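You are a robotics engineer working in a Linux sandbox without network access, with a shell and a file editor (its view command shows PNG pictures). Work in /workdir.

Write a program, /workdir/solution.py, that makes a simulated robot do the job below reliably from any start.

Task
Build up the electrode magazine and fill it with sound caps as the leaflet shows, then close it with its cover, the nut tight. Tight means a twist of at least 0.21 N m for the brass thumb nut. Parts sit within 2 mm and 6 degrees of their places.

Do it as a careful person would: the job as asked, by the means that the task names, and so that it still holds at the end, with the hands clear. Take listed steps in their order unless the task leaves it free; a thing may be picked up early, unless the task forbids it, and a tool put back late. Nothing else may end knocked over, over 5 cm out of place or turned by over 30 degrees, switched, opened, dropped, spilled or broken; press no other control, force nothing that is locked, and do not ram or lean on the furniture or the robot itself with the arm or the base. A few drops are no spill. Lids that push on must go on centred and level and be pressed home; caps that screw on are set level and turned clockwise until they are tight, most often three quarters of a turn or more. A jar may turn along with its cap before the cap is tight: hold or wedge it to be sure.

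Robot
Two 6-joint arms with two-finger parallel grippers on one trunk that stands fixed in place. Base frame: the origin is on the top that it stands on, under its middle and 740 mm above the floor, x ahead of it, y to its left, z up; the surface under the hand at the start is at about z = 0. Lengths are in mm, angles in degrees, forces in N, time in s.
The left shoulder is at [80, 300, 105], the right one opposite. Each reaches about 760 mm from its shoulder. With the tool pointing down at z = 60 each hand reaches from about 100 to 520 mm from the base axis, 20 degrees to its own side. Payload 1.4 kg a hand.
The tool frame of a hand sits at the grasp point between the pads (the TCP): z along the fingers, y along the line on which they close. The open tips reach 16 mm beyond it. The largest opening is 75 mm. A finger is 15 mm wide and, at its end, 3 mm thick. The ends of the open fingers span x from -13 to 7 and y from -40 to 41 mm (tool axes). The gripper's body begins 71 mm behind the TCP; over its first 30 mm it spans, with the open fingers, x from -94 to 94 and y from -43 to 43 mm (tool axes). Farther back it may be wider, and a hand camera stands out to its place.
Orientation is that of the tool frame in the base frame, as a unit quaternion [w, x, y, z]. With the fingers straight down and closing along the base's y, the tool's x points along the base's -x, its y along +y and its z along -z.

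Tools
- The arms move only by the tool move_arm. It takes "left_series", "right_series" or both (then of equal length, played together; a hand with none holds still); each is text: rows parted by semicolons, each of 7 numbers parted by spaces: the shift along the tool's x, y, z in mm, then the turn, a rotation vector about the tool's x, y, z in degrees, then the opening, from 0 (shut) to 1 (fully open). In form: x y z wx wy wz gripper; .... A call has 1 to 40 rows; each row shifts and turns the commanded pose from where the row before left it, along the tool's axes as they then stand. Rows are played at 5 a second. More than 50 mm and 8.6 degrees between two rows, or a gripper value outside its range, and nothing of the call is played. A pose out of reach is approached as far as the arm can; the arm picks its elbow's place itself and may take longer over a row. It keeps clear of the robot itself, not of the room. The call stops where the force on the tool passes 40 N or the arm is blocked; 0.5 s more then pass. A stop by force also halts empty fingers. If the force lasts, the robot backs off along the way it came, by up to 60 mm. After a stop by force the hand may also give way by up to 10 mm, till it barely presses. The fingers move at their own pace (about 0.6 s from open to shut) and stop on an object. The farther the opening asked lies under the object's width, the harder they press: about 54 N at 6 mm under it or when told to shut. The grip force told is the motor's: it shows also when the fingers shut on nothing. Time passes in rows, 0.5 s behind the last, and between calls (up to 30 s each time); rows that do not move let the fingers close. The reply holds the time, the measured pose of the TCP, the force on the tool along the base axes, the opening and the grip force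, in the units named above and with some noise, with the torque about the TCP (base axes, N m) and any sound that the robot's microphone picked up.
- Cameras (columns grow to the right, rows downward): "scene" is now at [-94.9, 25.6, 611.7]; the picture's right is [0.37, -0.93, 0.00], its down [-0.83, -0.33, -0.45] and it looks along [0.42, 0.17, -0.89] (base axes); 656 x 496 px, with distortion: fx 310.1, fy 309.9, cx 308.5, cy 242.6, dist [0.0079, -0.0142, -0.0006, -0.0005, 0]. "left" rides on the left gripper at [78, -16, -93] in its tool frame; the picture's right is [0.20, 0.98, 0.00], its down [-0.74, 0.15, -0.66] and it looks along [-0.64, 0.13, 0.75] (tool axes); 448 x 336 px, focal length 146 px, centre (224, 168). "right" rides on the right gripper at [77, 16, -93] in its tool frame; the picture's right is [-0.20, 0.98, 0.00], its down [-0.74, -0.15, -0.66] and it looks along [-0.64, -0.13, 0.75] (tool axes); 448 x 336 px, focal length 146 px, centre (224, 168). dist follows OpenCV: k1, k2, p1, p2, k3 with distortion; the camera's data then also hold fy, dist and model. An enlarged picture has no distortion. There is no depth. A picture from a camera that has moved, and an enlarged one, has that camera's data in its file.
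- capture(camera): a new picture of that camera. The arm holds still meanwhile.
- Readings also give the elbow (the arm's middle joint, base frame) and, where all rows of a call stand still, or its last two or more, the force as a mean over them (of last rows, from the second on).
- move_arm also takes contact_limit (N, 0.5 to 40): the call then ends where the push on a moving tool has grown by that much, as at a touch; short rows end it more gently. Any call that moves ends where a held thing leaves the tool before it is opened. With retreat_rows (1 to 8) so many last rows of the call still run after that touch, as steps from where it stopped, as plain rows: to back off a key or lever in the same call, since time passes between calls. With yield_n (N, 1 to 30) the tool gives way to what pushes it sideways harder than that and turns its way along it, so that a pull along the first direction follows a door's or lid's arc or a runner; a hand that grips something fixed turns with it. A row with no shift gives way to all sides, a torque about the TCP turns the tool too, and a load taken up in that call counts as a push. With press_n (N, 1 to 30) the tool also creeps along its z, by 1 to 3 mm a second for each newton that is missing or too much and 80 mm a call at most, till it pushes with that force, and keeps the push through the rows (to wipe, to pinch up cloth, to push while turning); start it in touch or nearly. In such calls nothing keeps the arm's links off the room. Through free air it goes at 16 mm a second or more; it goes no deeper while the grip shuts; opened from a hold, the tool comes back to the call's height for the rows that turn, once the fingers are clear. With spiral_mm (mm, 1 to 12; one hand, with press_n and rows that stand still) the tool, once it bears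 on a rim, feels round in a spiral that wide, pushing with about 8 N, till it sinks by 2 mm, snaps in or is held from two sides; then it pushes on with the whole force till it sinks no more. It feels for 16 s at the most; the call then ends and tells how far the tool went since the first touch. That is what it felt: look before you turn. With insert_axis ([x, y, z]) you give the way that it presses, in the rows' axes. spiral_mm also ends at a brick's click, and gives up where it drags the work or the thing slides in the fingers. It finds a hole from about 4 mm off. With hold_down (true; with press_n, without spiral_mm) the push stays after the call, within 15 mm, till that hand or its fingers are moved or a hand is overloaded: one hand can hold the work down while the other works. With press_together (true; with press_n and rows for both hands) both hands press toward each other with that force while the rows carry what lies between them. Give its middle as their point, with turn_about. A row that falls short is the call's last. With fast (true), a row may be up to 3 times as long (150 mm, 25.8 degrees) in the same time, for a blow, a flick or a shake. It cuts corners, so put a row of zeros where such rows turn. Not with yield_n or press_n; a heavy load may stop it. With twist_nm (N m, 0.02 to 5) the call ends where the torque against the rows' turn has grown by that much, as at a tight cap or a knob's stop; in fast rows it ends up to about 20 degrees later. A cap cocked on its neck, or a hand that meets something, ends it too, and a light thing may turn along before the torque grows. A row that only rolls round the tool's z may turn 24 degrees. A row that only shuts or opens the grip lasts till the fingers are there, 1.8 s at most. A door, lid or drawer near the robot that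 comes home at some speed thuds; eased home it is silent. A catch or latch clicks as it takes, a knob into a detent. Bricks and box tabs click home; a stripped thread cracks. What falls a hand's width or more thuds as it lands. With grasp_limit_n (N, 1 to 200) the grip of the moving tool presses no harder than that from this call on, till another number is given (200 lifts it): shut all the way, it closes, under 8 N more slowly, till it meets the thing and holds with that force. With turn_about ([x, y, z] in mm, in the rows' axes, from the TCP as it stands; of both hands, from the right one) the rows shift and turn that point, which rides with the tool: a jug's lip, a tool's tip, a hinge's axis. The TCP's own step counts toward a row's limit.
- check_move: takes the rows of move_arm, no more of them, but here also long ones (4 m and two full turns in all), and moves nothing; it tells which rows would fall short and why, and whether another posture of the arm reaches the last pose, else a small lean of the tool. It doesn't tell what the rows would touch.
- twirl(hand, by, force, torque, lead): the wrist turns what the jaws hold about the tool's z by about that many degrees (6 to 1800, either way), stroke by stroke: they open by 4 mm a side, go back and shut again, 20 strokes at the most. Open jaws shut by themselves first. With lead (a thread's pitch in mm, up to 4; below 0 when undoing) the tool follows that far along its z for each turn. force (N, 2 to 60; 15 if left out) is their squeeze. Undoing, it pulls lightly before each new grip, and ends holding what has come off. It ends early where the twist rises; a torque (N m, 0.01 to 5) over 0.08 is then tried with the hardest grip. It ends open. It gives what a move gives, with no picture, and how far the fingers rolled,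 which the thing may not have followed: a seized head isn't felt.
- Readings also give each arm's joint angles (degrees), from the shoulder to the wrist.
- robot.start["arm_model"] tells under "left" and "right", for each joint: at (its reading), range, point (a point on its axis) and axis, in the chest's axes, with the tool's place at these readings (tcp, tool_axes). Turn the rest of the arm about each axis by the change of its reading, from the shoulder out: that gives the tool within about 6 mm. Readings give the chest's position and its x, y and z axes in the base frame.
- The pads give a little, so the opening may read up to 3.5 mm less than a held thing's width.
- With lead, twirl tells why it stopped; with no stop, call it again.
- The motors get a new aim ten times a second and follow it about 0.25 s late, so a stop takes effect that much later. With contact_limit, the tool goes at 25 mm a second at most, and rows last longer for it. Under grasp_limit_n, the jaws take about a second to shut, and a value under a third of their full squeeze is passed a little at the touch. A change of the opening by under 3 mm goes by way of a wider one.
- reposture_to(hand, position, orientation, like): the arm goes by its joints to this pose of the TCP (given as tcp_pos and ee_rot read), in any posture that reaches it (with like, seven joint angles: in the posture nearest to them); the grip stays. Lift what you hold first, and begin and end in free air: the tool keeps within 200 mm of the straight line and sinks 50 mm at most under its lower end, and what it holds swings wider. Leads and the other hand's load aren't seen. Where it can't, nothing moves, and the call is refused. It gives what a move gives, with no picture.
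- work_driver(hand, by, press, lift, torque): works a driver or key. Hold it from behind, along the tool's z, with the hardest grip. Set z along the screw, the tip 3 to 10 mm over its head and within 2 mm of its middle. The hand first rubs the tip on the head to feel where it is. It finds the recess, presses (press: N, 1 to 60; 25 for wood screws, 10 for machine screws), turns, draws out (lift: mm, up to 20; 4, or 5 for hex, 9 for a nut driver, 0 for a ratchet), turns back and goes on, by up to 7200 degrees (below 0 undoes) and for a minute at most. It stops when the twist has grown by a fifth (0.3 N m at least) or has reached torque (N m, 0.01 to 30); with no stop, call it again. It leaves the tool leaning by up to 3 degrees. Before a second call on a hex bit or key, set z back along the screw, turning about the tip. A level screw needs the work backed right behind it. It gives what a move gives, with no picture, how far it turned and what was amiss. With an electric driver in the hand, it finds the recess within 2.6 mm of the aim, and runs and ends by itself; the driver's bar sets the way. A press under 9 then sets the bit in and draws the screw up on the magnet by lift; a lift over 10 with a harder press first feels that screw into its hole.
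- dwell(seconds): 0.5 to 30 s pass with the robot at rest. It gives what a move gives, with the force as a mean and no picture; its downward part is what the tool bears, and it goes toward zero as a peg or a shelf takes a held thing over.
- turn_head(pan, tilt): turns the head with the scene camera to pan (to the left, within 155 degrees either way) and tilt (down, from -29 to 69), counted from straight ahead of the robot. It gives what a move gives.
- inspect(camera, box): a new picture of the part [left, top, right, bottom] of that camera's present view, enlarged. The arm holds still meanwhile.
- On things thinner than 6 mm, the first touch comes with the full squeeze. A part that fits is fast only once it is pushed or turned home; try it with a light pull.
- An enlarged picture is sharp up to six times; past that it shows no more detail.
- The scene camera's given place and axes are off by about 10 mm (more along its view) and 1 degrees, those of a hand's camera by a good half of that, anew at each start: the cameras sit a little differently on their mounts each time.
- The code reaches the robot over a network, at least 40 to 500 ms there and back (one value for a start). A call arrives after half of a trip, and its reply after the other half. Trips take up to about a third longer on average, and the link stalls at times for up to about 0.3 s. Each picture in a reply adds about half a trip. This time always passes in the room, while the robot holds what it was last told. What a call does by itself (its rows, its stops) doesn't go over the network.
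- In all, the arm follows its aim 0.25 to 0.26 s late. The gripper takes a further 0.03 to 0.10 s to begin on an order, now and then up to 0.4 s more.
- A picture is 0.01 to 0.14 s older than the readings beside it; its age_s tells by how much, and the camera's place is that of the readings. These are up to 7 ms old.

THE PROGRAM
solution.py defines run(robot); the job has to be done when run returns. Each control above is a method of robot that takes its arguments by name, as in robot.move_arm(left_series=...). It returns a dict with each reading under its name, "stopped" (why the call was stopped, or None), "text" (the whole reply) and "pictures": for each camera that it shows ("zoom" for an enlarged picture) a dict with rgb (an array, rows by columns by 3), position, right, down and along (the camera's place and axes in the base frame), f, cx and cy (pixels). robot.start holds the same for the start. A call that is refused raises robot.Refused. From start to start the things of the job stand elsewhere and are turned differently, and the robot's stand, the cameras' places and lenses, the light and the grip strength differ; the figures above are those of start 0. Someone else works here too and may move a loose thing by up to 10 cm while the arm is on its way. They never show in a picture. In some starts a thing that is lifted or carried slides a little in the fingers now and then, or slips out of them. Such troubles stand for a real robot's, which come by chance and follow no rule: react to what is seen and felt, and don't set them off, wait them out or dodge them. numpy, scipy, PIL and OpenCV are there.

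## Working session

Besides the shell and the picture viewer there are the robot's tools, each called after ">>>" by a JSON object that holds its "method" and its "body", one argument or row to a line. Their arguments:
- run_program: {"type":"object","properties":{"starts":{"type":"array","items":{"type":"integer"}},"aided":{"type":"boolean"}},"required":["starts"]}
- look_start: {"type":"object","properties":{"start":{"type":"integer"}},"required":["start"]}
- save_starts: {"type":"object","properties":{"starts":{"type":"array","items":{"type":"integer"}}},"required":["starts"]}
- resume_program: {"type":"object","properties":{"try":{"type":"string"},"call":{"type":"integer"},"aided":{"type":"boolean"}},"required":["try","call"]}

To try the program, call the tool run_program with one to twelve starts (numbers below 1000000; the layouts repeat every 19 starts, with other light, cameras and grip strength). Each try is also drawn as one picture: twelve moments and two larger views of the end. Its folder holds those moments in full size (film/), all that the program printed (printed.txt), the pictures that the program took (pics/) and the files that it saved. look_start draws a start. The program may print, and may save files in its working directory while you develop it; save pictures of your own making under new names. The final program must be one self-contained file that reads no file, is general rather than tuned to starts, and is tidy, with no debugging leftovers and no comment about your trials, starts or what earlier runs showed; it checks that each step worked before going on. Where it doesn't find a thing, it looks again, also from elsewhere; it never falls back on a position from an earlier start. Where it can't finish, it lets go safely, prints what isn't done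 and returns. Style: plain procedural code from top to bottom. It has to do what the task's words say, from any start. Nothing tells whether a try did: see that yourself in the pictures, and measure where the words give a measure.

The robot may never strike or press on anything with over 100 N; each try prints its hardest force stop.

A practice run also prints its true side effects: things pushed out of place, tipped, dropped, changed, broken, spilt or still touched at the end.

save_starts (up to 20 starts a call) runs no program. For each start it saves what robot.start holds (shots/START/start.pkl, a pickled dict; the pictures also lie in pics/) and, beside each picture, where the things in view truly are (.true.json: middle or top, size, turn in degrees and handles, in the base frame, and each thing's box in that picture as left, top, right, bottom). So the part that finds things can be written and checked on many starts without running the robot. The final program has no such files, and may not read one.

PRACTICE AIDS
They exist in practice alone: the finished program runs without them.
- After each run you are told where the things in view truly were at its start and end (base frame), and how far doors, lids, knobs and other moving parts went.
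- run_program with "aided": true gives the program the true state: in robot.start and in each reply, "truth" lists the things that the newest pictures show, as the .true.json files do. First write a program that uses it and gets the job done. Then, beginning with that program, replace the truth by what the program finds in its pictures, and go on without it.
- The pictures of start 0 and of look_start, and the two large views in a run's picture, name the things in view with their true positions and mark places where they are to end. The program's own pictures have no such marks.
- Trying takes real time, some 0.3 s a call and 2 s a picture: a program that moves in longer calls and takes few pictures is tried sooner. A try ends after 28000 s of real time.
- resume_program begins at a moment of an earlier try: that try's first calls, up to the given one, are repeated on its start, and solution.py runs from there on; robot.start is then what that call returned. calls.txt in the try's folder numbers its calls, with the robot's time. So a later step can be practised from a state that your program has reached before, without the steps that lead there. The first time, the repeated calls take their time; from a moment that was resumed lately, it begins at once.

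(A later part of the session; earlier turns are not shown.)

```bash
cd /workdir && cat src/p1_geometry.py src/p2_shapes.py src/p3_vision.py src/p4_filter.py
```

```text
"""Build up, fill and close the electrode magazine.

The arms' readings are some millimetres and degrees off, so every part and every seat is measured
with the hand cameras: outline models are fitted to the edges in enlarged pictures, and a Kalman
filter learns the errors of the arms and cameras from those fits. Lengths are in mm, angles in
radians, poses are 4 x 4 matrices, and a part's frame lies in its foot with z along its axis.
"""
from types import SimpleNamespace

import cv2
import numpy as np
from scipy import ndimage
from scipy.spatial.transform import Rotation

DEG = np.pi / 180
UP = np.array([0.0, 0.0, 1.0])

# ---------------------------------------------------------------------------------------------
# Poses and arm kinematics
# ---------------------------------------------------------------------------------------------

SIDE = {"left": 1.0, "right": -1.0}
OTHER = {"left": "right", "right": "left"}
SHOULDER = {hand: np.array([60.0, 300.0 * side, 105.0]) for hand, side in SIDE.items()}
LINKS = np.array([[0, 0, 0], [20, 0, 0], [0, 0, 264], [-60, 0, 245], [0, 0, 74], [0, 0, 35.3]])
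JOINT_AXES = (2, 1, 1, 1, 0, 2)
FLANGE_TO_TCP = np.array([44.0, 0.0, 131.0])
JOINT_RANGE = DEG * np.array([[-147, -87, 3, -87, -87, -117], [147, 117, 174, 87, 87, 117]])
LINK_MASSES = ((1, (0, 0, 132), 1.47), (2, (-50, 0, 120), 0.98), (3, (-20, 0, 60), 0.47),
               (4, (0, 0, 30), 0.4), (5, (0, 0, 50), 0.7))


def shift(x=0.0, y=0.0, z=0.0):
    pose = np.eye(4)
    pose[:3, 3] = x, y, z
    return pose


def turn(axis, angle):
    """Pose, or array of poses, turned about the x (0), y (1) or z (2) axis."""
    pose = np.zeros(np.shape(angle) + (4, 4))
    i, j = (axis + 1) % 3, (axis + 2) % 3
    pose[..., axis, axis] = pose[..., 3, 3] = 1
    pose[..., i, i] = pose[..., j, j] = np.cos(angle)
    pose[..., j, i] = np.sin(angle)
    pose[..., i, j] = -pose[..., j, i]
    return pose


def nudge(step):
    """Pose, or array of poses, from a shift followed by a rotation vector."""
    step = np.asarray(step, float)
    pose = np.zeros(step.shape[:-1] + (4, 4))
    pose[..., :3, :3] = Rotation.from_rotvec(step[..., 3:]).as_matrix()
    pose[..., :3, 3] = step[..., :3]
    pose[..., 3, 3] = 1
    return pose


def step_between(start, end):
    """The step for which start @ nudge(step) is end."""
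    pose = np.linalg.inv(start) @ end
    return np.concatenate([pose[..., :3, 3], Rotation.from_matrix(pose[..., :3, :3]).as_rotvec()], -1)


def place(pose, points):
    """Points given in the frame of a pose, or of each of many poses, seen from outside."""
    return np.asarray(points, float) @ np.swapaxes(pose[..., :3, :3], -1, -2) + pose[..., None, :3, 3]


def length(vectors):
    return np.linalg.norm(vectors, axis=-1)


def heading(vector):
    return np.arctan2(vector[..., 1], vector[..., 0])


def lean(pose):
    return np.arccos(np.clip(pose[..., 2, 2], -1, 1))


def link_frames(hand, q):
    """The frames of the six joints and of the tool, for one or many sets of joint angles."""
    pose, frames = shift(*SHOULDER[hand]), []
    for index, axis in enumerate(JOINT_AXES):
        pose = pose @ shift(*LINKS[index]) @ turn(axis, q[..., index])
        frames.append(pose)
    return frames + [pose @ shift(*FLANGE_TO_TCP)]


def forward(hand, q):
    return link_frames(hand, q)[-1]


def inverse(hand, pose):
    """Joint angles for one or many tool poses; NaN where the arm is too short."""
    wrist = pose[..., :3, 3] - pose[..., :3, :3] @ (FLANGE_TO_TCP + LINKS[5]) - SHOULDER[hand]
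    swing = heading(wrist)
    rest = turn(2, -swing) @ pose
    pitch = np.arctan2(rest[..., 0, 2], rest[..., 2, 2]) % (2 * np.pi)
    out = length(wrist[..., :2]) - LINKS[1, 0] - LINKS[4, 2] * np.sin(pitch)
    high = wrist[..., 2] - LINKS[4, 2] * np.cos(pitch)
    upper, fore = LINKS[2, 2], length(LINKS[3])
    cosine = (out ** 2 + high ** 2 - upper ** 2 - fore ** 2) / (2 * upper * fore)
    bend = np.arccos(np.where(np.abs(cosine) < 1, cosine, np.nan))
    shoulder = np.arctan2(out, high) - np.arctan2(fore * np.sin(bend), upper + fore * np.cos(bend))
    elbow = bend + np.arctan2(-LINKS[3, 0], LINKS[3, 2])
    return np.stack([swing, shoulder, elbow, pitch - shoulder - elbow,
                     -np.arcsin(np.clip(rest[..., 1, 2], -1, 1)),
                     np.arctan2(rest[..., 1, 0], rest[..., 1, 1])], -1)


def joint_room(q):
    """How far the joints are from their stops and from a straight elbow; below 0 is out of reach."""
    room = np.minimum(q - JOINT_RANGE[0], JOINT_RANGE[1] - q)
    room[..., 2] = np.minimum(room[..., 2], q[..., 2] - 22 * DEG)
    return np.nan_to_num(room.min(-1), nan=-1.0)


def gravity_torques(hand, q, masses=LINK_MASSES):
    frames = link_frames(hand, q)
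    torques = np.zeros(6)
    for link, centre, mass in masses:
        weight_at = place(frames[link], [centre])[0]
        for joint in range(link + 1):
            arm, axis = weight_at - frames[joint][:3, 3], frames[joint][:3, JOINT_AXES[joint]]
            torques[joint] += 9.81e-3 * mass * (arm[0] * axis[1] - arm[1] * axis[0])
    return torques


def tool_turn(yaw, tilt, roll=0.0):
    """Fingers down, swung out by tilt toward the heading yaw, then rolled about their own line."""
    return turn(2, yaw) @ turn(1, np.pi - np.asarray(tilt)) @ turn(2, roll)


def read_joints(reply, hand):
    """Joint angles of a reply, sharpened by the more finely told place of the tool."""
    q = DEG * np.array(reply[hand + "_joint angles"])[[0, 1, 3, 4, 5, 6]] - [0, 0, 0, 0, np.pi / 2, 0]
    q[[0, 4, 5]] *= -SIDE[hand]
    frames = link_frames(hand, q)
    tcp = frames[-1][:3, 3]
    levers = np.array([np.cross(frame[:3, axis], tcp - frame[:3, 3])
                       for frame, axis in zip(frames, JOINT_AXES)]).T
    miss = np.array(reply[hand + "_tcp_pos"]) - tcp
    return q + levers.T @ np.linalg.solve(levers @ levers.T + 80 ** 2 * np.eye(3), miss)


# ---------------------------------------------------------------------------------------------
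# The parts and their outlines. An outline is an array of rows: a point, the direction of the
# edge there, and +1 or -1 if the picture is brighter to its left or right (0 if either may be).
# ---------------------------------------------------------------------------------------------

DOME = [(1.4 + 6.6 * np.cos(angle), 15.4 + 6.6 * np.sin(angle)) for angle in DEG * np.arange(0, 90, 14)]
PROFILES = {
    "copper": [(7.4, 0), (8, 0.6)] + DOME,
    "silver": [(7.4, 0), (8, 0.6), (8, 16), (2.6, 23)],
    "red": [(7.4, 0), (8, 0.6), (8, 12), (9.5, 13), (9.5, 21), (8.5, 22)],
    "burnt": [(8, 0), (8, 14), (9, 15), (9, 19)],
    "nut": [(8.5, 0), (9, 0.5), (9, 6), (15.3, 6), (15.8, 6.5), (15.8, 17.5), (15.3, 18)],
}
RING_KINDS = ("red", "copper", "copper", "silver", "copper", "silver", "silver", "copper", "copper",
              "silver", "copper")
RING_ANGLES = np.arange(11) * 2 * np.pi / 11
RING_CENTRES = np.stack([58 * np.cos(RING_ANGLES), 58 * np.sin(RING_ANGLES), np.full(11, 8.0)], 1)
PLATE_CORNERS = np.array([[-88.0, -95, 0], [88, -95, 0], [88, 95, 0], [-88, 95, 0]])
LABEL = np.array([[78.15, -55.25, 8], [87.3, -55.25, 8], [87.3, 55.25, 8], [78.15, 55.25, 8]])
DISH_FLOOR, DISH_RIM, SPINDLE_TOP = 24.0, 30.5, 76.5
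SPINDLE = [(6, DISH_FLOOR), (6, 62), (4, 65), (4, 75.5), (3.2, SPINDLE_TOP)]
PIN = [(3.8, DISH_FLOOR), (3.8, 34), (2.85, 35.4)]


def circle(radius, centre, count, bright=0):
    """Level circle; bright is +1 if its inside is the brighter side."""
    angles = (np.arange(count) + 0.5) * 2 * np.pi / count
    out = np.stack([np.cos(angles), np.sin(angles), np.zeros(count)], 1)
    return np.column_stack([centre + radius * out, np.cross(UP, out), np.full(count, bright)])


def segment(start, end, count, bright=0):
    start, end = np.asarray(start, float), np.asarray(end, float)
    points = start + (np.arange(count)[:, None] + 0.5) / count * (end - start)
    return np.column_stack([points, np.tile([*(end - start) / length(end - start), bright], (count, 1))])


def turned_outline(profile, eye, centre=(0.0, 0.0, 0.0), spacing=1.2):
    """Silhouette of a turned body, given by (radius, height) pairs, as seen from eye."""
    eye = eye - centre
    corners = np.array([(0, profile[0][1]), *profile, (0, profile[-1][1])], float)
    slopes = np.diff(corners, axis=0)
    offsets = slopes[:, 1] * corners[:-1, 0] + slopes[:, 0] * (eye[2] - corners[:-1, 1])
    rows = []
    for index, (radius, height) in enumerate(corners[1:-1]):
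        rim = circle(radius, height * UP, max(12, int(2 * np.pi * radius / spacing)))
        facing = np.outer(rim[:, :2] @ eye[:2] / radius, slopes[index:index + 2, 1]) > offsets[index:index + 2]
        if slopes[index, 0] * slopes[index + 1, 1] > slopes[index, 1] * slopes[index + 1, 0]:
            rows.append(rim[facing[:, 0] != facing[:, 1]])
    for low, high, slope, offset in zip(corners, corners[1:], slopes, offsets):
        span = slope[1] * length(eye[:2])
        if abs(offset) < span and length(slope) > 1.6:
            for angle in heading(eye) + np.arccos(offset / span) * np.array([-1, 1]):
                ends = [(r * np.cos(angle), r * np.sin(angle), z) for r, z in (low, high)]
                rows.append(segment(*ends, max(1, int(length(slope) / spacing))))
    rows = np.vstack(rows)
    for radius, height in profile:
        rows = rows[~behind_disc(rows, eye, radius - 0.3, height)]
    rows[:, :3] += centre
    return rows


def behind_disc(rows, eye, radius, height, centre=(0.0, 0.0)):
    """Which points a level disc hides from eye."""
    share = (height - rows[:, 2]) / (eye[2] - rows[:, 2] + 1e-9)
    crossing = rows[:, :2] + share[:, None] * (eye[:2] - rows[:, :2])
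    return (share > 1e-6) & (share < 1) & (length(crossing - centre) < radius)


def behind_post(rows, eye, radius, bottom, top, centre=(0.0, 0.0)):
    return np.any([behind_disc(rows, eye, radius, height, centre) for height in np.linspace(bottom, top, 6)], 0)


def housing_outline(eye, empty=True):
    rows = [circle(7, np.array([u, v, 8.8]), 14, 1) for u in (-73.25, 73.25) for v in (-80.25, 80.25)]
    core = PLATE_CORNERS - 1.3 * np.sign(PLATE_CORNERS)
    for start, end in zip(core, np.roll(core, -1, 0)):
        side = (start + end) / 2
        lift = UP * (1.3 if (eye - side) @ side > 0 else 6.2)
        bulge = np.cross(eye - side - lift, end - start)
        lift = lift + 1.3 * bulge / length(bulge) * np.sign(bulge @ side)
        rows.append(segment(start + lift, end + lift, 26, -1)[1:-1])
    rows += [segment(LABEL[i], LABEL[(i + 1) % 4], count, 1) for i, count in enumerate((3, 12, 3, 12))]
    rows = np.vstack(rows)
    rim = circle(77, DISH_RIM * UP, 70, 1)
    rows = [rows[~behind_post(rows, eye, 77.5, 9, DISH_RIM)], rim[rim[:, :2] @ eye[:2] < 77 ** 2]]
    if empty:
        rows += [turned_outline(SPINDLE, eye, spacing=3), turned_outline(PIN, eye, np.array([32.1, 0, 0]), 2)]
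    return np.vstack(rows)


def carrier_outline(eye):
    rings = np.vstack([circle(radius, centre, 14, bright) for centre in RING_CENTRES
                       for radius, bright in ((12.8, 1), (9.7, -1))])
    return rings[~behind_post(rings, eye, 19, 9, 25)]


def cover_outline(eye):
    rim = np.vstack([circle(74, 0, 90), circle(74, 3 * UP, 90)])
    rim = rim[(rim[:, :2] @ eye[:2] > 74 ** 2) == (rim[:, 2] == 0)]
    return np.vstack([rim[~behind_post(rim, eye, 17, 3, 16)], circle(6.5, 16 * UP, 30, -1), circle(15.6, 16 * UP, 30)])


def outline_of(kind, eye):
    if kind not in PROFILES:
        return {"housing": housing_outline, "carrier": carrier_outline, "cover": cover_outline}[kind](eye)
    rows = [turned_outline(PROFILES[kind], eye)]
    if eye[2] < -0.2 * length(eye):
        radius = PROFILES[kind][0][0] + 0.3
        base = circle(radius, 0, 40)
        rows.append(base[base[:, :2] @ eye[:2] > 0.3 * radius * length(eye[:2])])
    if kind == "nut" and abs(eye[2] - 9) > 0.15 * length(eye):
        rows.append(circle(4.2, 18 * UP * (eye[2] > 9), 16, -1))
    if kind == "silver" and eye[2] > 0.6 * length(eye):
        rows.append(circle(2.6, 23 * UP, 28))
    return np.vstack(rows)


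def finger_points(points, opening, side):
    """Points of one finger, given with y counted from its pad, in the tool's frame."""
    return (np.array(points, float) + [0, opening / 2, 0]) * [1, side, 1]


def open_fingers_outline(opening):
    chain = [(-46.7, 2.2, -30), (-16.2, 0, 2.4), (-3.7, 0, 16), (7, 0, 16), (7, 2.9, 16), (6.8, 7.7, -11),
             (6.7, 22, -45)]
    return np.vstack([segment(*finger_points(chain[i:i + 2], opening, side), count)
                      for side in (-1, 1) for i, count in enumerate((6, 8, 5, 4, 14, 8))])


FINGER_HULLS = (
    [(7, 0, 16), (7, 3, 16), (-4, 0, 16), (-4, 3, 16), (7, 0, -11), (7, 8, -11), (-29, 0, -11), (-29, 8, -11)],
    [(7, 0, -11), (7, 8, -11), (-29, 0, -11), (-29, 8, -11), (7, 2, -60), (7, 28, -60), (-88, 2, -60), (-88, 28, -60)])
BODY_HULL = [(x, y, z) for x in (-94, 2) for y in (-58, 58) for z in (-62, -110)]


# ---------------------------------------------------------------------------------------------
# Fitting outlines to pictures. Poses here are those of a thing in the camera's frame.
# ---------------------------------------------------------------------------------------------

def make_view(picture, camera):
    """A picture with its lens, its told pose and a field of its edges' directions."""
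    axes = np.stack([picture["right"], picture["down"], picture["along"]], 1)
    told = shift(*picture["position"])
    told[:3, :3] = Rotation.from_matrix(axes).as_matrix()
    image = cv2.GaussianBlur(np.asarray(picture["rgb"], np.float32), (0, 0), 0.9)
    across, down = (cv2.Sobel(image, -1, *order, scale=1 / 8) for order in ((1, 0), (0, 1)))
    xx, yy, xy = (cv2.GaussianBlur((a * b).sum(2), (0, 0), 0.8)
                  for a, b in ((across, across), (down, down), (across, down)))
    grain = float(np.percentile(xx + yy, 35))
    field = np.dstack([xx - yy, 2 * xy]) / (cv2.dilate(xx + yy, np.ones((3, 3))) + 6 * grain + 4)[..., None]
    return SimpleNamespace(camera=camera, told=told, image=image, field=field, grain=np.sqrt(grain),
                           focal=picture["f"], centre=np.array([picture["cx"], picture["cy"]]),
                           clear=np.ones(image.shape[:2], np.uint8), blurred={})


def pixels(view, points):
    return view.centre + view.focal * points[..., :2] / np.maximum(points[..., 2:], 1.0)


def sample(image, spots):
    """Values of an image at pixel positions of any shape; 0 outside of it."""
    flat = spots.reshape(-1, 2).astype(np.float32)
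    padded = np.pad(flat, ((0, -len(flat) % 1000), (0, 0))).reshape(-1, 1000, 2)
    values = cv2.remap(image, padded, None, cv2.INTER_LINEAR).reshape((-1,) + image.shape[2:])
    return values[:len(flat)].reshape(spots.shape[:-1] + image.shape[2:])


def hide(view, points, margin=3):
    """Rule out the part of the picture that the hull of these points covers."""
    hull = cv2.convexHull(np.clip(pixels(view, points), -9000, 9000).astype(np.int32))
    cv2.fillConvexPoly(view.clear, hull, 0)
    cv2.polylines(view.clear, [hull], True, 0, 2 * margin)
    view.blurred = {}


def projected(view, rows, pose):
    """Pixel positions of outline rows and the unit normals that point to their left."""
    spots = pixels(view, place(pose, rows[:, :3]))
    ahead = pixels(view, place(pose, rows[:, :3] + 0.1 * rows[:, 3:6])) - spots
    return spots, ahead[..., ::-1] * [1, -1] / (length(ahead)[..., None] + 1e-9)


def visible_rows(view, outline, pose):
    rows = outline(np.linalg.inv(pose)[:3, 3])
    spots, _ = projected(view, rows, pose)
    inside = np.all((spots > 4) & (spots < np.array(view.clear.shape[::-1]) - 5), 1)
    return rows[inside & (sample(view.clear, spots) > 0)]


def doubled(normals):
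    """Unit vectors with their angles doubled, which makes opposite directions alike."""
    return np.stack([normals[..., 0] ** 2 - normals[..., 1] ** 2, 2 * normals[..., 0] * normals[..., 1]], -1)


def edge_support(view, field, rows, pose):
    """How well the picture's edges run along each row of an outline, up to 1, for one or many poses."""
    spots, normals = projected(view, rows, pose)
    return (sample(field, spots) * doubled(normals)).sum(-1)


def nearest_edges(view, spots, normals, bright, reach):
    """Offset along each normal to the best edge within reach, and that edge's steepness."""
    offsets = np.arange(-reach - 1, reach + 1.01, 0.5)
    line = spots[:, None] + offsets[:, None] * normals[:, None]
    along = normals[:, None, ::-1] * [1.5, -1.5]
    colours = sum(sample(view.image, line + side * along) for side in (-1, 0, 1)) / 3
    rise = colours[:, 2:] - colours[:, :-2]
    peak = colours.max(2)
    steep = np.where(bright[:, None] == 0, length(rise), bright[:, None] * (peak[:, 2:] - peak[:, :-2]))
    offsets = offsets[1:-1]
    crest = (steep[:, 1:-1] >= steep[:, :-2]) & (steep[:, 1:-1] > steep[:, 2:])
    worth = np.minimum(steep, 8 * view.grain + 0.3 * steep) / (1 + 2 * (offsets / reach) ** 2)
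    best = np.argmax(worth[:, 1:-1] * crest, 1) + 1
    before, top, after = (steep[np.arange(len(spots)), best + k] for k in (-1, 0, 1))
    fine = 0.25 * (before - after) / np.minimum(before - 2 * top + after, -1e-6)
    return offsets[best] + np.clip(fine, -0.5, 0.5), top * crest.any(1)


def refine(view, outline, pose, prior, spread, reach):
    """Pull an outline onto the nearby edges, held by a prior pose with the covariance spread."""
    stiffness = np.linalg.inv(spread)
    for reach in np.maximum(reach * np.array([1, 0.7, 0.45, 0.25, 0]), 2.0):
        rows = visible_rows(view, outline, pose)
        if len(rows) < 10:
            return None
        spots, normals = projected(view, rows, pose)
        offsets, steep = nearest_edges(view, spots, normals, rows[:, 6], reach)
        edges = spots + offsets[:, None] * normals
        trust = np.clip(steep / (3 * view.grain + 1) - 0.5, 0, 1) * min(1.0, 40 / len(rows))
        for _ in range(3):
            points = place(pose, rows[:, :3])
            misses = ((edges - pixels(view, points)) * normals).sum(1)
            scale = view.focal / points[:, 2]
            pull = scale[:, None] * np.column_stack([normals, -(normals * points[:, :2]).sum(1) / points[:, 2]])
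            pull = pull @ pose[:3, :3]
            slopes = np.hstack([pull, np.cross(rows[:, :3], pull)])
            noise = 0.3 ** 2 + (0.12 * scale) ** 2
            weights = trust / noise / (1 + misses ** 2 / (noise + (0.2 * reach) ** 2)) ** 2
            firmness = stiffness + slopes.T @ (weights[:, None] * slopes)
            pose = pose @ nudge(np.linalg.solve(firmness, slopes.T @ (weights * misses)
                                                - stiffness @ step_between(prior, pose)))
    step = step_between(prior, pose)
    support = edge_support(view, view.field, rows, pose) * (steep > 0) / (1 + (misses ** 2 / (noise + 0.9)) ** 2)
    return SimpleNamespace(pose=pose, prior=prior, spread=np.linalg.inv(firmness), count=len(rows),
                           support=support.mean(), surprise=step @ stiffness @ step)


def search(view, outline, priors, tries=3000, keep=3):
    """The best fits of an outline near any of the priors: each a pose, its covariance and a bonus."""
    random = np.random.default_rng(0)
    starts = []
    for prior, spread, bonus in priors:
        rows = visible_rows(view, outline, prior)
        if len(rows) < 10:
            continue
        rows = rows[np.linspace(0, len(rows) - 1, min(len(rows), 70)).astype(int)]
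        root = np.linalg.cholesky(spread)
        steps = np.vstack([np.zeros(6), random.normal(0, 1.3, (tries, 6))])
        scatter = pixels(view, place(prior @ nudge(steps[:50] @ root.T), rows[:, :3])).std(0).mean()
        for share in (1, 0.15):
            blur = int(np.clip(scatter * np.sqrt(share * 25 / tries), 1, 8))
            if blur not in view.blurred:
                view.blurred[blur] = cv2.GaussianBlur(view.field * view.clear[..., None], (0, 0), blur)
            poses = prior @ nudge(steps @ root.T)
            scores = edge_support(view, view.blurred[blur], rows, poses).mean(1) * np.exp(-0.008 * (steps ** 2).sum(1))
            best = np.argsort(-scores)
            if share == 1:
                steps = np.repeat(steps[best[:tries // 100]], 50, 0)
                steps[np.arange(len(steps)) % 50 > 0] += random.normal(0, 0.2, (len(steps) // 50 * 49, 6))
        taken = []
        for index in best[:200]:
            spots = pixels(view, place(poses[index], rows[:, :3]))
            if len(taken) < keep and all(length(spots - other).mean() > 4 * blur + 2 for other in taken):
                taken.append(spots)
                starts.append((scores[index] * blur ** 0.7 + bonus, bonus, poses[index], prior, spread, 3.0 * blur + 2))
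    fits = []
    for _, bonus, *start in sorted(starts, key=lambda start: -start[0])[:2 * keep]:
        fit = refine(view, outline, *start)
        if fit:
            fit.worth = fit.support + bonus - 0.004 * fit.surprise
            fits.append(fit)
    return sorted(fits, key=lambda fit: -fit.worth)


# ---------------------------------------------------------------------------------------------
# What is truly where: a Kalman filter over the errors of arms and cameras and the fixed places
# ---------------------------------------------------------------------------------------------

MOUNT = {"left": nudge([77.4, -16, -93.5, *DEG * np.array([-34.35, -27.94, 74.68])]),
         "right": nudge([77.4, 16, -93.5, *DEG * np.array([-29.5, -36.22, 96.82])])}
BACKLASH = DEG * np.array([0.12, 0.06, 0.02, 0.07, 0.11, 0.08])
POSE_UNITS = np.array([1, 1, 1, DEG, DEG, DEG])
ARM_ERRORS = {"base": POSE_UNITS * [15, 15, 10, 0.9, 0.9, 2], "zero": DEG * np.array([0.1, 1.8, 1.8, 3, 2, 1.8]),
              "sag": DEG * np.array([0.01, 0.06, 0.1, 0.3, 0.4, 0.01]),
              "wobble": DEG * np.array([0.08, 0.08, 0.1, 0.15, 0.12, 0.12]),
              "mount": POSE_UNITS * [3.5, 3.5, 3.5, 0.5, 0.5, 0.5]}
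ERRORS = {"scene": POSE_UNITS * [8, 8, 14, 1, 1, 1], "head": POSE_UNITS * [0.7, 0.7, 0.7, 0.1, 0.1, 0.1],
          "view": POSE_UNITS * [0.1, 0.1, 0.1, 0.04, 0.04, 0.04], "housing": np.ones(6), "carrier": np.ones(6),
          **{(hand, name): sigmas for hand in SIDE for name, sigmas in ARM_ERRORS.items()}}
SLOT = {name: slice(6 * index, 6 * index + 6) for index, name in enumerate(ERRORS)}


def forget(job, name, kept=0.0, spread=None):
    """Let one block of the filter fade back toward not being known."""
    slot = SLOT[name]
    job.errors[slot] *= kept
    job.doubt[slot] *= kept
    job.doubt[:, slot] *= kept
    job.doubt[slot, slot] += (1 - kept ** 2) * (np.diag(ERRORS[name] ** 2) if spread is None else spread)


def unsettle(job, hand):
    """After a look in vain, allow that the hand is farther from where it is thought to be."""
    forget(job, (hand, "wobble"), spread=np.diag((3 * ARM_ERRORS["wobble"]) ** 2))


def anchor(job, name):
    """Take a fixed thing's present pose as exact, so that all else is learnt relative to it."""
    slot = SLOT[name]
    job.doubt -= job.doubt[:, slot] @ np.linalg.solve(job.doubt[slot, slot] + 1e-10 * np.eye(6), job.doubt[slot])


def base_error(hand, errors):
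    return shift(*SHOULDER[hand]) @ nudge(errors[SLOT[hand, "base"]]) @ shift(*-SHOULDER[hand])


def joint_errors(hand, errors, torques, play):
    return (errors[SLOT[hand, "zero"]] + errors[SLOT[hand, "sag"]] * torques + errors[SLOT[hand, "wobble"]]
            - BACKLASH * play)


def true_tool(hand, errors, q, torques, play):
    return base_error(hand, errors) @ forward(hand, q + joint_errors(hand, errors, torques, play))


def tool_pose(job, hand):
    arm = job.arms[hand]
    return true_tool(hand, job.errors, arm.q, gravity_torques(hand, arm.q), arm.play)


def rough_joints(job, hand, poses):
    """Joint readings for one or many true tool poses, good to a few millimetres."""
    q = inverse(hand, np.linalg.inv(base_error(hand, job.errors)) @ poses)
    return q - joint_errors(hand, job.errors, np.array([0, 9, 5.5, 0.7, 0, 0]), 0)


def exact_joints(job, hand, pose):
    """Joint readings at which the tool truly has this pose, coming from where the arm is."""
    arm = job.arms[hand]
    q = inverse(hand, np.linalg.inv(base_error(hand, job.errors)) @ pose)
    q = q - joint_errors(hand, job.errors, gravity_torques(hand, q), 0)
    return q + BACKLASH * np.clip((q - arm.q + BACKLASH * arm.play) / 1e-3, -1, 1)


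def camera_mount(job, hand):
    return MOUNT[hand] @ nudge(job.errors[SLOT[hand, "mount"]])


def camera_pose(view, errors):
    if view.camera == "scene":
        pose = view.told @ nudge(errors[SLOT["scene"]] + errors[SLOT["head"]])
    else:
        pose = (true_tool(view.camera, errors, view.q, view.torques, view.play) @ MOUNT[view.camera]
                @ nudge(errors[SLOT[view.camera, "mount"]]))
    return pose @ nudge(errors[SLOT["view"]])


def camera_slopes(job, view):
    """How the camera's pose changes with each error of the filter."""
    names = ["scene", "head"] if view.camera == "scene" else [(view.camera, name) for name in ARM_ERRORS]
    pose = camera_pose(view, job.errors)
    slopes = np.zeros((6, len(job.errors)))
    for name in names + ["view"]:
        for index in range(SLOT[name].start, SLOT[name].stop):
            errors = job.errors.copy()
            errors[index] += 1e-5
            slopes[:, index] = step_between(pose, camera_pose(view, errors)) / 1e-5
    return slopes


def adjoint(pose):
    """Turns a small step in the frame of pose into the same step in the frame outside."""
    rotation = pose[:3, :3]
    return np.block([[rotation, np.cross(pose[:3, 3], rotation.T).T], [np.zeros((3, 3)), rotation]])


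def spread_about(pose, pivot, sigmas):
    """Covariance in the frame of pose, from sigmas in mm and degrees along the axes of pivot."""
    change = adjoint(np.linalg.inv(pose) @ pivot)
    return change @ np.diag((POSE_UNITS * sigmas) ** 2) @ change.T


def correct(job, slopes, spread, fit):
    """Take a fit into the filter. Its prior had the covariance spread, with these slopes."""
    gain = job.doubt @ slopes.T @ np.linalg.inv(spread)
    job.errors += gain @ step_between(fit.prior, fit.pose)
    job.doubt -= gain @ (spread - fit.spread) @ gain.T
    job.doubt = (job.doubt + job.doubt.T) / 2
    for name in job.fixed:
        job.fixed[name] = job.fixed[name] @ nudge(job.errors[SLOT[name]])
        job.errors[SLOT[name]] = 0


def find(job, view, kind, guesses, least=0.5, accept=None, outline=None, tries=3000):
    """Find a thing near one of the guesses, each a true pose and its covariance, and learn from it.

    Returns the fit, with the thing's true pose as found, or None. A thing that the filter keeps
    itself is looked for at its kept pose, and has no guesses.
    """
    to_camera = np.linalg.inv(camera_pose(view, job.errors))
    through_camera = camera_slopes(job, view)
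    options = []
    for pose, spread, *bonus in guesses or [(job.fixed[kind], np.diag(1e-4 * POSE_UNITS ** 2))]:
        slopes = -adjoint(np.linalg.inv(to_camera @ pose)) @ through_camera
        if not guesses:
            slopes[:, SLOT[kind]] = np.eye(6)
        options.append((to_camera @ pose, slopes @ job.doubt @ slopes.T + spread, sum(bonus), slopes))
    outline = outline or (lambda eye: outline_of(kind, eye))
    for fit in search(view, outline, [option[:3] for option in options], tries):
        if fit.support >= least and fit.surprise < 40 and (accept is None or accept(fit)):
            _, spread, _, slopes = next(option for option in options if option[0] is fit.prior)
            correct(job, slopes, spread, fit)
            fit.found = camera_pose(view, job.errors) @ fit.pose
            return fit
    return None


def find_fingers(job, hand):
    """Learn how a hand's camera sits from the outline of its open fingers."""
    outline = open_fingers_outline(job.arms[hand].opening)
    view = snap(job, hand, place(tool_pose(job, hand), outline[:, :3]), 10)
    prior = np.linalg.inv(camera_mount(job, hand))
    slopes = np.zeros((6, len(job.errors)))
    slopes[:, SLOT[hand, "mount"]] = -adjoint(np.linalg.inv(prior))
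    spread = slopes @ job.doubt @ slopes.T + np.diag((POSE_UNITS * [0.2, 0.2, 0.2, 0.4, 0.4, 0.4]) ** 2)
    fits = search(view, lambda eye: outline, [(prior, spread, 0)])
    if not fits or fits[0].support < 0.6:
        return False
    correct(job, slopes, spread, fits[0])
    return True


def snap(job, camera, points, margin=6, most=6.0):
    """An enlarged picture that just holds these true points."""
    forget(job, "view")
    lens = job.lenses[camera]
    pose = (job.head @ nudge(job.errors[SLOT["scene"]]) if camera == "scene"
            else tool_pose(job, camera) @ camera_mount(job, camera))
    spots = np.clip(pixels(lens, place(np.linalg.inv(pose), points)), 0, lens.size)
    low, high = spots.min(0) - margin, spots.max(0) + margin
    half = lens.size * np.clip(((high - low) / lens.size).max(), 1 / most, 1) / 2
    middle = np.clip((low + high) / 2, half, lens.size - half)
    box = np.round([*middle - half, *middle + half]).astype(int).tolist()
    view = make_view(job.robot.inspect(camera=camera, box=box)["pictures"]["zoom"], camera)
    if camera != "scene":
        arm = job.arms[camera]
        q = inverse(camera, shift(*-arm.camera_bias) @ view.told @ np.linalg.inv(MOUNT[camera]))
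        if np.abs(q - arm.q).max() < 3 * DEG:
            note_joints(arm, q)
        view.q, view.torques, view.play = arm.q, gravity_torques(camera, arm.q), arm.play
    return view


def hide_gripper(job, view):
    to_camera = np.linalg.inv(camera_mount(job, view.camera))
    hide(view, place(to_camera, BODY_HULL))
    for hull in FINGER_HULLS:
        for side in (-1, 1):
            hide(view, place(to_camera, finger_points(hull, job.arms[view.camera].opening, side)))
```

```bash
cd /workdir && cat src/p5_motion.py src/p6_room.py; ps aux | grep t63 | head; cat t63.py
```

```text
# ---------------------------------------------------------------------------------------------
# Moving the soft arms. Friction makes each joint stop short of its command, so the commands
# lead the wanted angles by an amount that is learnt for each joint and direction.
# ---------------------------------------------------------------------------------------------

FULL_OPENING = 75.0
JOINT_LEVERS = np.array([400, 400, 350, 240, 170, 90])
JOINT_STIFFNESS = np.array([80, 80, 80, 10, 10, 10])
MASS = {"copper": 0.03, "silver": 0.03, "red": 0.01, "nut": 0.08, "cover": 0.07, "carrier": 0.19}


def note_joints(arm, q):
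    arm.play = np.clip(arm.play + (q - arm.q) / BACKLASH, -1, 1)
    arm.q = q


def note(job, reply):
    """Keep the readings of a reply."""
    for hand, arm in job.arms.items():
        note_joints(arm, read_joints(reply, hand))
        arm.opening, arm.posture = reply[hand + "_opening"], reply[hand + "_joint angles"]
        arm.twist = -forward(hand, arm.q)[:3, 2] @ reply[hand + "_torque"]
    return reply


def friction_lead(hand, arm, q, way):
    """How far the commands must lead the joints that move this way; 0 rests a joint."""
    torque = gravity_torques(hand, q)[1]
    band = np.array([0.33, 0.5 + 0.085 * abs(torque), 1.0, 1.3, 1.15, 0.7])
    usual = DEG * (way * band + [0, -0.025 * torque, -0.2, -0.05, 0, 0])
    if arm.part is not None:
        usual -= gravity_torques(hand, q, [(5, FLANGE_TO_TCP + [0, 0, 15], MASS[arm.part.kind])]) / JOINT_STIFFNESS
    return usual + ((1 + way) * arm.extra_lead[0] + (1 - way) * arm.extra_lead[1]) / 2


def resync(job, hand):
    """Put the robot's commanded pose back on the arm: stops move it, and it drifts over many rows."""
    arm = job.arms[hand]
    arm.command = np.clip(arm.q, *JOINT_RANGE)
    pose = forward(hand, arm.command)
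    x, y, z, w = Rotation.from_matrix(pose[:3, :3]).as_quat().tolist()
    try:
        note(job, job.robot.reposture_to(hand=hand, position=pose[:3, 3].tolist(), orientation=[w, x, y, z],
                                         like=list(arm.posture)))
        arm.lost = False
    except job.robot.Refused:
        arm.command, arm.lost = arm.q, True


def rows_along(hand, commands, grip, stride):
    """Rows of move_arm that lead through these joint commands, at most stride mm each."""
    dense = np.vstack([np.linspace(a, b, 12, endpoint=False) for a, b in zip(commands, commands[1:])] + [commands[-1]])
    poses = forward(hand, dense)
    steps = step_between(poses[:-1], poses[1:])
    sizes = np.maximum(length(steps[:, :3]) / stride, length(steps[:, 3:]) / (min(8, 0.8 * stride) * DEG))
    travel = np.append(0, np.cumsum(sizes + 1e-9))
    marks = np.linspace(0, travel[-1], int(np.ceil(travel[-1])) + 1)
    poses = forward(hand, np.column_stack([np.interp(marks, travel, joint) for joint in dense.T]))
    return [" ".join(f"{value:.4f}" for value in (*step / POSE_UNITS, grip))
            for step in step_between(poses[:-1], poses[1:])]


def commands_for(hand, arm, path):
    """Commands that lead an arm through joint readings, two for each, and the way that its joints last move."""
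    commands, reached, way = [arm.command], arm.q, np.zeros(6)
    for q in path:
        q = np.where(np.abs(q - reached) * JOINT_LEVERS > 0.35, q, reached)
        way = np.where(q == reached, way, np.sign(q - reached))
        lead = friction_lead(hand, arm, q, way)
        commands += [np.clip(reached + lead, *JOINT_RANGE), np.clip(q + lead, *JOINT_RANGE)]
        reached = q
    return commands, way


def follow(job, hand, path, opening=None, stride=45.0, rest=1, learn=False, **limits):
    """Move through a list of joint readings. Returns False if the robot stopped the move."""
    arm = job.arms[hand]
    if arm.lost:
        resync(job, hand)
    if opening is not None:
        arm.grip = float(np.clip(opening / FULL_OPENING, 0, 1))
    (commands, way), readings = commands_for(hand, arm, path), np.array([arm.q] + path)
    rows = rows_along(hand, commands[:2], arm.grip, 45.0) + rows_along(hand, commands[1:], arm.grip, stride) if path else []
    rows += [f"0 0 0 0 0 0 {arm.grip:.4f}"] * rest
    forget(job, (hand, "wobble"), 0.95 * np.exp(-(np.abs(np.diff(readings, axis=0)) * JOINT_LEVERS).max(1).sum() / 200))
    for first in range(0, len(rows), 40):
        reply = note(job, job.robot.move_arm(**{hand + "_series": ";".join(rows[first:first + 40])}, **limits))
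        if reply["stopped"] or "out of reach" in reply["text"]:
            arm.lost = True
            return not reply["stopped"] and np.abs(readings[-1] - arm.q).max() < 2.5 * DEG
    arm.command = commands[-1]
    arm.lost |= np.abs(arm.command - arm.q).max() > 8 * DEG
    if len(path) > 1:
        arm.play = np.where(way == 0, arm.play, way)
    if learn:
        short = np.clip(readings[-1] - arm.q, -0.6 * DEG, 0.6 * DEG)
        arm.extra_lead = np.clip(arm.extra_lead + 0.4 * short * [way > 0, way < 0], -0.9 * DEG, 0.9 * DEG)
    return True


def is_allowed(job, hand, path, opening=None):
    """Whether the robot would go through these joint readings without meeting itself."""
    arm = job.arms[hand]
    if arm.lost:
        resync(job, hand)
    commands, _ = commands_for(hand, arm, path)
    q = np.vstack([arm.command] + [np.linspace(a, b, 40 // len(path)) for a, b in zip(commands[1::2], commands[2::2])])
    steps = step_between(forward(hand, q[:-1]), forward(hand, q[1:])) / POSE_UNITS
    grip = arm.grip if opening is None else opening / FULL_OPENING
    rows = [" ".join(f"{value:.3f}" for value in (*step, grip)) for step in steps]
    return "fall short" not in job.robot.check_move(**{hand + "_series": ";".join(rows)})["text"]


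def small_turns(job, hand, point, target):
    """Turns of the shoulder and two wrist joints that bring a point of the tool to a target."""
    arm = job.arms[hand]
    torques, q, play = gravity_torques(hand, arm.q), arm.q.copy(), arm.play.copy()
    play[1] = 1
    for _ in range(3):
        trials = q + 1e-4 * np.vstack([np.zeros(6), np.eye(6)[[1, 3, 4]]])
        spots = place(true_tool(hand, job.errors, trials, torques, play), [point])[:, 0]
        slopes = (spots[1:] - spots[0]).T / 1e-4
        q[[1, 3, 4]] += np.linalg.solve(slopes.T @ slopes + 15 ** 2 * np.eye(3), slopes.T @ (target - spots[0]))
    return q - arm.q, length(slopes[:2].T)


def aim(job, hand, point, target, tolerance, tries=4):
    """Turn the wrist until lowering the shoulder alone would carry a point of the tool to a target.

    The wrist stops far more evenly than the heavy joints do, if it always comes from the same side.
    Returns the miss that there was before.
    """
    arm, before = job.arms[hand], None
    for _ in range(tries):
        turns, levers = small_turns(job, hand, point, target)
        misses = np.abs(turns[[3, 4]]) * levers[1:]
        before = before or length(misses)
        if not tolerance < length(misses) < 7:
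            break
        moving = np.zeros(6)
        moving[[3, 4]] = misses > 0.6 * tolerance
        goal = arm.q + moving * (turns + BACKLASH * (1 - arm.play))
        back = goal - 0.9 * DEG * moving
        if np.any(back < arm.q - 0.3 * DEG):
            follow(job, hand, [np.where(back < arm.q - 0.3 * DEG, np.minimum(back, arm.q - 0.8 * DEG), arm.q)], rest=0)
        if not follow(job, hand, [np.where(moving > 0, goal, arm.q)], rest=3, learn=True):
            break
    return before


def lower(job, hand, point, height, tolerance=1.0):
    """Bring a point of the tool down to a height by the shoulder alone; returns how far above it stays."""
    arm = job.arms[hand]
    for attempt in range(4):
        spot = place(tool_pose(job, hand), [point])[0]
        if spot[2] < height + tolerance or attempt == 3:
            return spot[2] - height
        drop = min(spot[2] - height, 6 if attempt else 30) + attempt
        turn_by = drop / (length((spot - SHOULDER[hand])[:2]) - LINKS[1, 0])
        follow(job, hand, [arm.q + (turn_by + BACKLASH[1] * (1 - arm.play[1])) * np.eye(6)[1]], stride=5.0)


def new_arm(start, hand):
    q = read_joints(start, hand)
    bias = start["pictures"][hand]["position"] - (forward(hand, q) @ MOUNT[hand])[:3, 3]
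    return SimpleNamespace(q=q, command=q, lost=True, play=np.zeros(6), extra_lead=np.zeros((2, 6)), grip=1.0,
                           opening=start[hand + "_opening"], posture=start[hand + "_joint angles"], twist=0.0,
                           camera_bias=bias, known=False, parked=False, part=None, seen=None, looks=0, taken_at=None)


def new_job(robot):
    pictures = robot.start["pictures"]
    lenses = {camera: SimpleNamespace(focal=picture["f"], centre=np.array([picture["cx"], picture["cy"]]),
                                      size=np.array(picture["rgb"].shape[1::-1], float))
              for camera, picture in pictures.items()}
    sigmas = np.concatenate(list(ERRORS.values()))
    return SimpleNamespace(robot=robot, lenses=lenses, arms={hand: new_arm(robot.start, hand) for hand in SIDE},
                           errors=np.zeros(len(sigmas)), doubt=np.diag(sigmas ** 2), fixed={},
                           pan=None, wides={}, ground=np.zeros(MAP_POINTS.shape[:2]), loose=[], seated=[],
                           failed_grasps=[], empty_spots=[], unseen=[], tight=False)


# ---------------------------------------------------------------------------------------------
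# The room: a map of heights, and balls that stand for the arm
# ---------------------------------------------------------------------------------------------

MAP_STEP, MAP_CORNER = 2.0, np.array([-240.0, -800.0])
MAP_POINTS = np.dstack([*(np.mgrid[:580, :800] * MAP_STEP + MAP_CORNER[:, None, None]), np.zeros((580, 800))])
TALL, TRAY_FLOOR, TRAY_RIM = 280.0, 4.0, 10.0
STEPS = {"copper": [(8, 22)], "silver": [(8, 22)], "red": [(9.5, 22)], "burnt": [(9, 22)], "nut": [(16, 18)],
         "cover": [(74, 3), (16, 16)], "carrier": [(71.5, 8), (18, 25)]}
FINGER_BALLS = np.array([(x, 2 * (z < -25) + radius, z, radius)
                         for z, radius, count in ((14.5, 1.5, 3), (10, 2, 4), (4, 2.6, 5), (-3, 3.2, 5), (-11, 4, 5),
                                                  (-21, 6, 5), (-34, 9, 4), (-50, 12, 4))
                         for x in np.linspace(-19 + 0.95 * z + 1.4 * radius, 7 - radius, count)])
BODY_BALLS = ([(x, y, -86, 25) for x in (-72, -44, -16) for y in (-36, 0, 36)]
              + [(-44, 0, -135, 42), (20, 0, -120, 18), (50, 0, -112, 14)] + [(-90, y, -65, 14) for y in (-25, 0, 25)])
FOLDED = DEG * np.array([0, -14, 102, 82, 0, 0])
PARKED = DEG * np.array([138, 24, 68, 76, 0, 0])


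def cells(points):
    index = np.round((points[..., :2] - MAP_CORNER) / MAP_STEP).astype(int)
    return tuple(np.moveaxis(np.clip(index, 0, np.array(MAP_POINTS.shape[:2]) - 1), -1, 0))


def patch(points, radius=0.0):
    """Mask of the map's cells within a radius of the hull of some points."""
    mask = np.zeros(MAP_POINTS.shape[:2], np.uint8)
    around = np.asarray(points, float)[:, None, :2] + circle(radius + 0.01, 0, 24)[:, :2]
    corners = (around.reshape(-1, 2) - MAP_CORNER)[:, ::-1] / MAP_STEP
    cv2.fillConvexPoly(mask, cv2.convexHull(np.round(8 * corners).astype(np.int32)), 1, shift=3)
    return mask > 0


def distance_to(mask):
    return MAP_STEP * np.minimum(cv2.distanceTransform((~mask).astype(np.uint8), cv2.DIST_L2, 5), 1e4)


def is_lying(pose):
    return np.abs(lean(pose) - np.pi / 2) < 50 * DEG


def middle(thing):
    return place(thing.pose, [STEPS[thing.kind][-1][1] / 2 * UP])[0]


def solids(job, without=None):
    """Everything known but the arms' links and the top's far side, as points, radius and height."""
    housing = job.fixed["housing"]
    shapes = [(place(housing, PLATE_CORNERS), 1, 13), ([housing[:3, 3]], 77, DISH_RIM),
              ([housing[:3, 3]], 6, SPINDLE_TOP), ([(0, 0)], 56, 22), ([(0, 0), (-45, 0)], 28, 700)]
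    for shoulder in SHOULDER.values():
        shapes += [(shoulder + [(x, y, 0) for x in (-36, 36) for y in (-100, 100)], 4, 9), ([shoulder], 52, 150)]
    for thing in job.loose + job.seated:
        if thing is not without and lean(thing.pose) > 40 * DEG:
            radius = STEPS[thing.kind][0][0]
            shapes.append((place(thing.pose, [5 * UP, 16 * UP]), radius + 1.5, max(22, 2 * radius)))
        elif thing is not without:
            shapes += [([thing.pose[:3, 3]], radius, round(thing.pose[2, 3] + top)) for radius, top in STEPS[thing.kind]]
    return shapes


def map_room(job, without=None):
    """For each of a few heights, the distance on the map to anything that is as high."""
    heights = job.ground.copy()
    for points, radius, height in solids(job, without):
        mask = patch(points, radius)
        heights[mask] = np.maximum(heights[mask], height)
    job.room = {level: distance_to(heights >= level) for level in np.unique(heights) if level > 0}


def hand_balls(hand, opening):
    """Centres and radii of balls that cover the hand, in the tool's frame."""
    fingers = [np.column_stack([finger_points(FINGER_BALLS[:, :3], opening, side), FINGER_BALLS[:, 3]])
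               for side in (-1, 1)]
    return np.vstack([*fingers, BODY_BALLS, [*MOUNT[hand][:3, 3] + [3, 0, -3], 16]])


def link_balls(hand, q):
    """Centres of balls of about 48 mm radius that cover the upper arm, the forearm and the wrist."""
    joints = np.stack([frame[..., :3, 3] for frame in link_frames(hand, q)[1:5]], -2)
    shares = np.linspace(0, 3, 16)[:, None] - np.arange(4)
    return np.maximum(1 - np.abs(shares), 0) @ joints


def clearance(job, centres, radii, steep=0.0):
    """The least gap between each set of balls and the things in the room. Gaps above them count 1 + steep times."""
    where, gaps = cells(centres), []
    for level, distances in job.room.items():
        above = np.maximum(centres[..., 2] - level, 0)
        gaps.append(np.hypot(distances[where], above + steep * np.maximum(above - radii, 0)))
    return (np.min(gaps, 0) - radii).min(-1)


def own_gap(hand, q, balls):
    """About how far balls on the tool stay from the room that the robot keeps free round its arms and mast."""
    frames = link_frames(hand, q)
    centres = place(frames[-1], balls[:, :3])
    upper = place(np.linalg.inv(frames[1]), centres)
    gaps = [np.hypot(length(upper[..., :2]), np.maximum(np.abs(upper[..., 2] - 132) - 132, 0)) - 46,
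            length(centres[..., :2] + centres[..., 2:] * [0.2, 0]) - 38]
    for shoulder, height in ((SHOULDER[hand], 55), (SHOULDER[OTHER[hand]], 200)):
        gaps.append(np.hypot(length((centres - shoulder)[..., :2]), np.maximum(centres[..., 2] - height, 0)) - 66)
    return (np.min(gaps, 0) - balls[:, 3]).min(-1)


def ground_gap(job, centres, radii):
    return (centres[..., 2] - radii - job.floor[cells(centres)]).min(-1)
agent    10383  0.0  0.0   4320  2604 ?        S    04:39   0:00 grep t63
import os
os.environ['OMP_NUM_THREADS']='1';os.environ['OPENBLAS_NUM_THREADS']='1'
from play import *
import glob
from multiprocessing import Pool
cv2.setNumThreads(1)
def one(d):
    G,R=setup(d);out=[];kc=G['kind_by_colour'];T={}
    for r in R[:70]:
        if not isinstance(r[2],str):
            for t in r[2].get('truth') or []: T[(t['name'],*t['centre'])]=t
    T=list(T.values());T=[t for t in T if G['SHORT'].get(t['name']) in G['PROFILES']]
    def g(job,view,pose):
        k=kc(job,view,pose)
        inside=np.vstack([G['circle'](4.5,h*G['UP'],8)[:,:3] for h in (5,8,11,14,17)])
        col=G['sample'](view.image,G['pixels'](view,G['place'](pose,inside)))+4
        p=G['place'](G['camera_pose'](view,job.errors)@pose,[11*G['UP']])[0][:2]
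        dd=[np.linalg.norm(p-t['centre'][:2]) for t in T];i=np.argmin(dd)
        out.append((d.split('/')[-1],G['DEV'].n,view.camera,G['SHORT'][T[i]['name']],dd[i],k,col,job.top_colour,p,sys._getframe(1).f_code.co_name))
        return k
    G['kind_by_colour']=g
    try: go(G,R,int(sys.argv[2]))
    except Exception as e: print(d,repr(e))
    return out
if __name__=='__main__':
    ds=sum([sorted(glob.glob(f'/workdir/runs/{r}_*')) for r in sys.argv[1].split(',')],[])
    with Pool(2) as p: R=sum(p.map(one,ds,1),[])
    pickle.dump(R,open(f'/tmp/col_{sys.argv[1]}.pkl','wb'));print(len(R))
```

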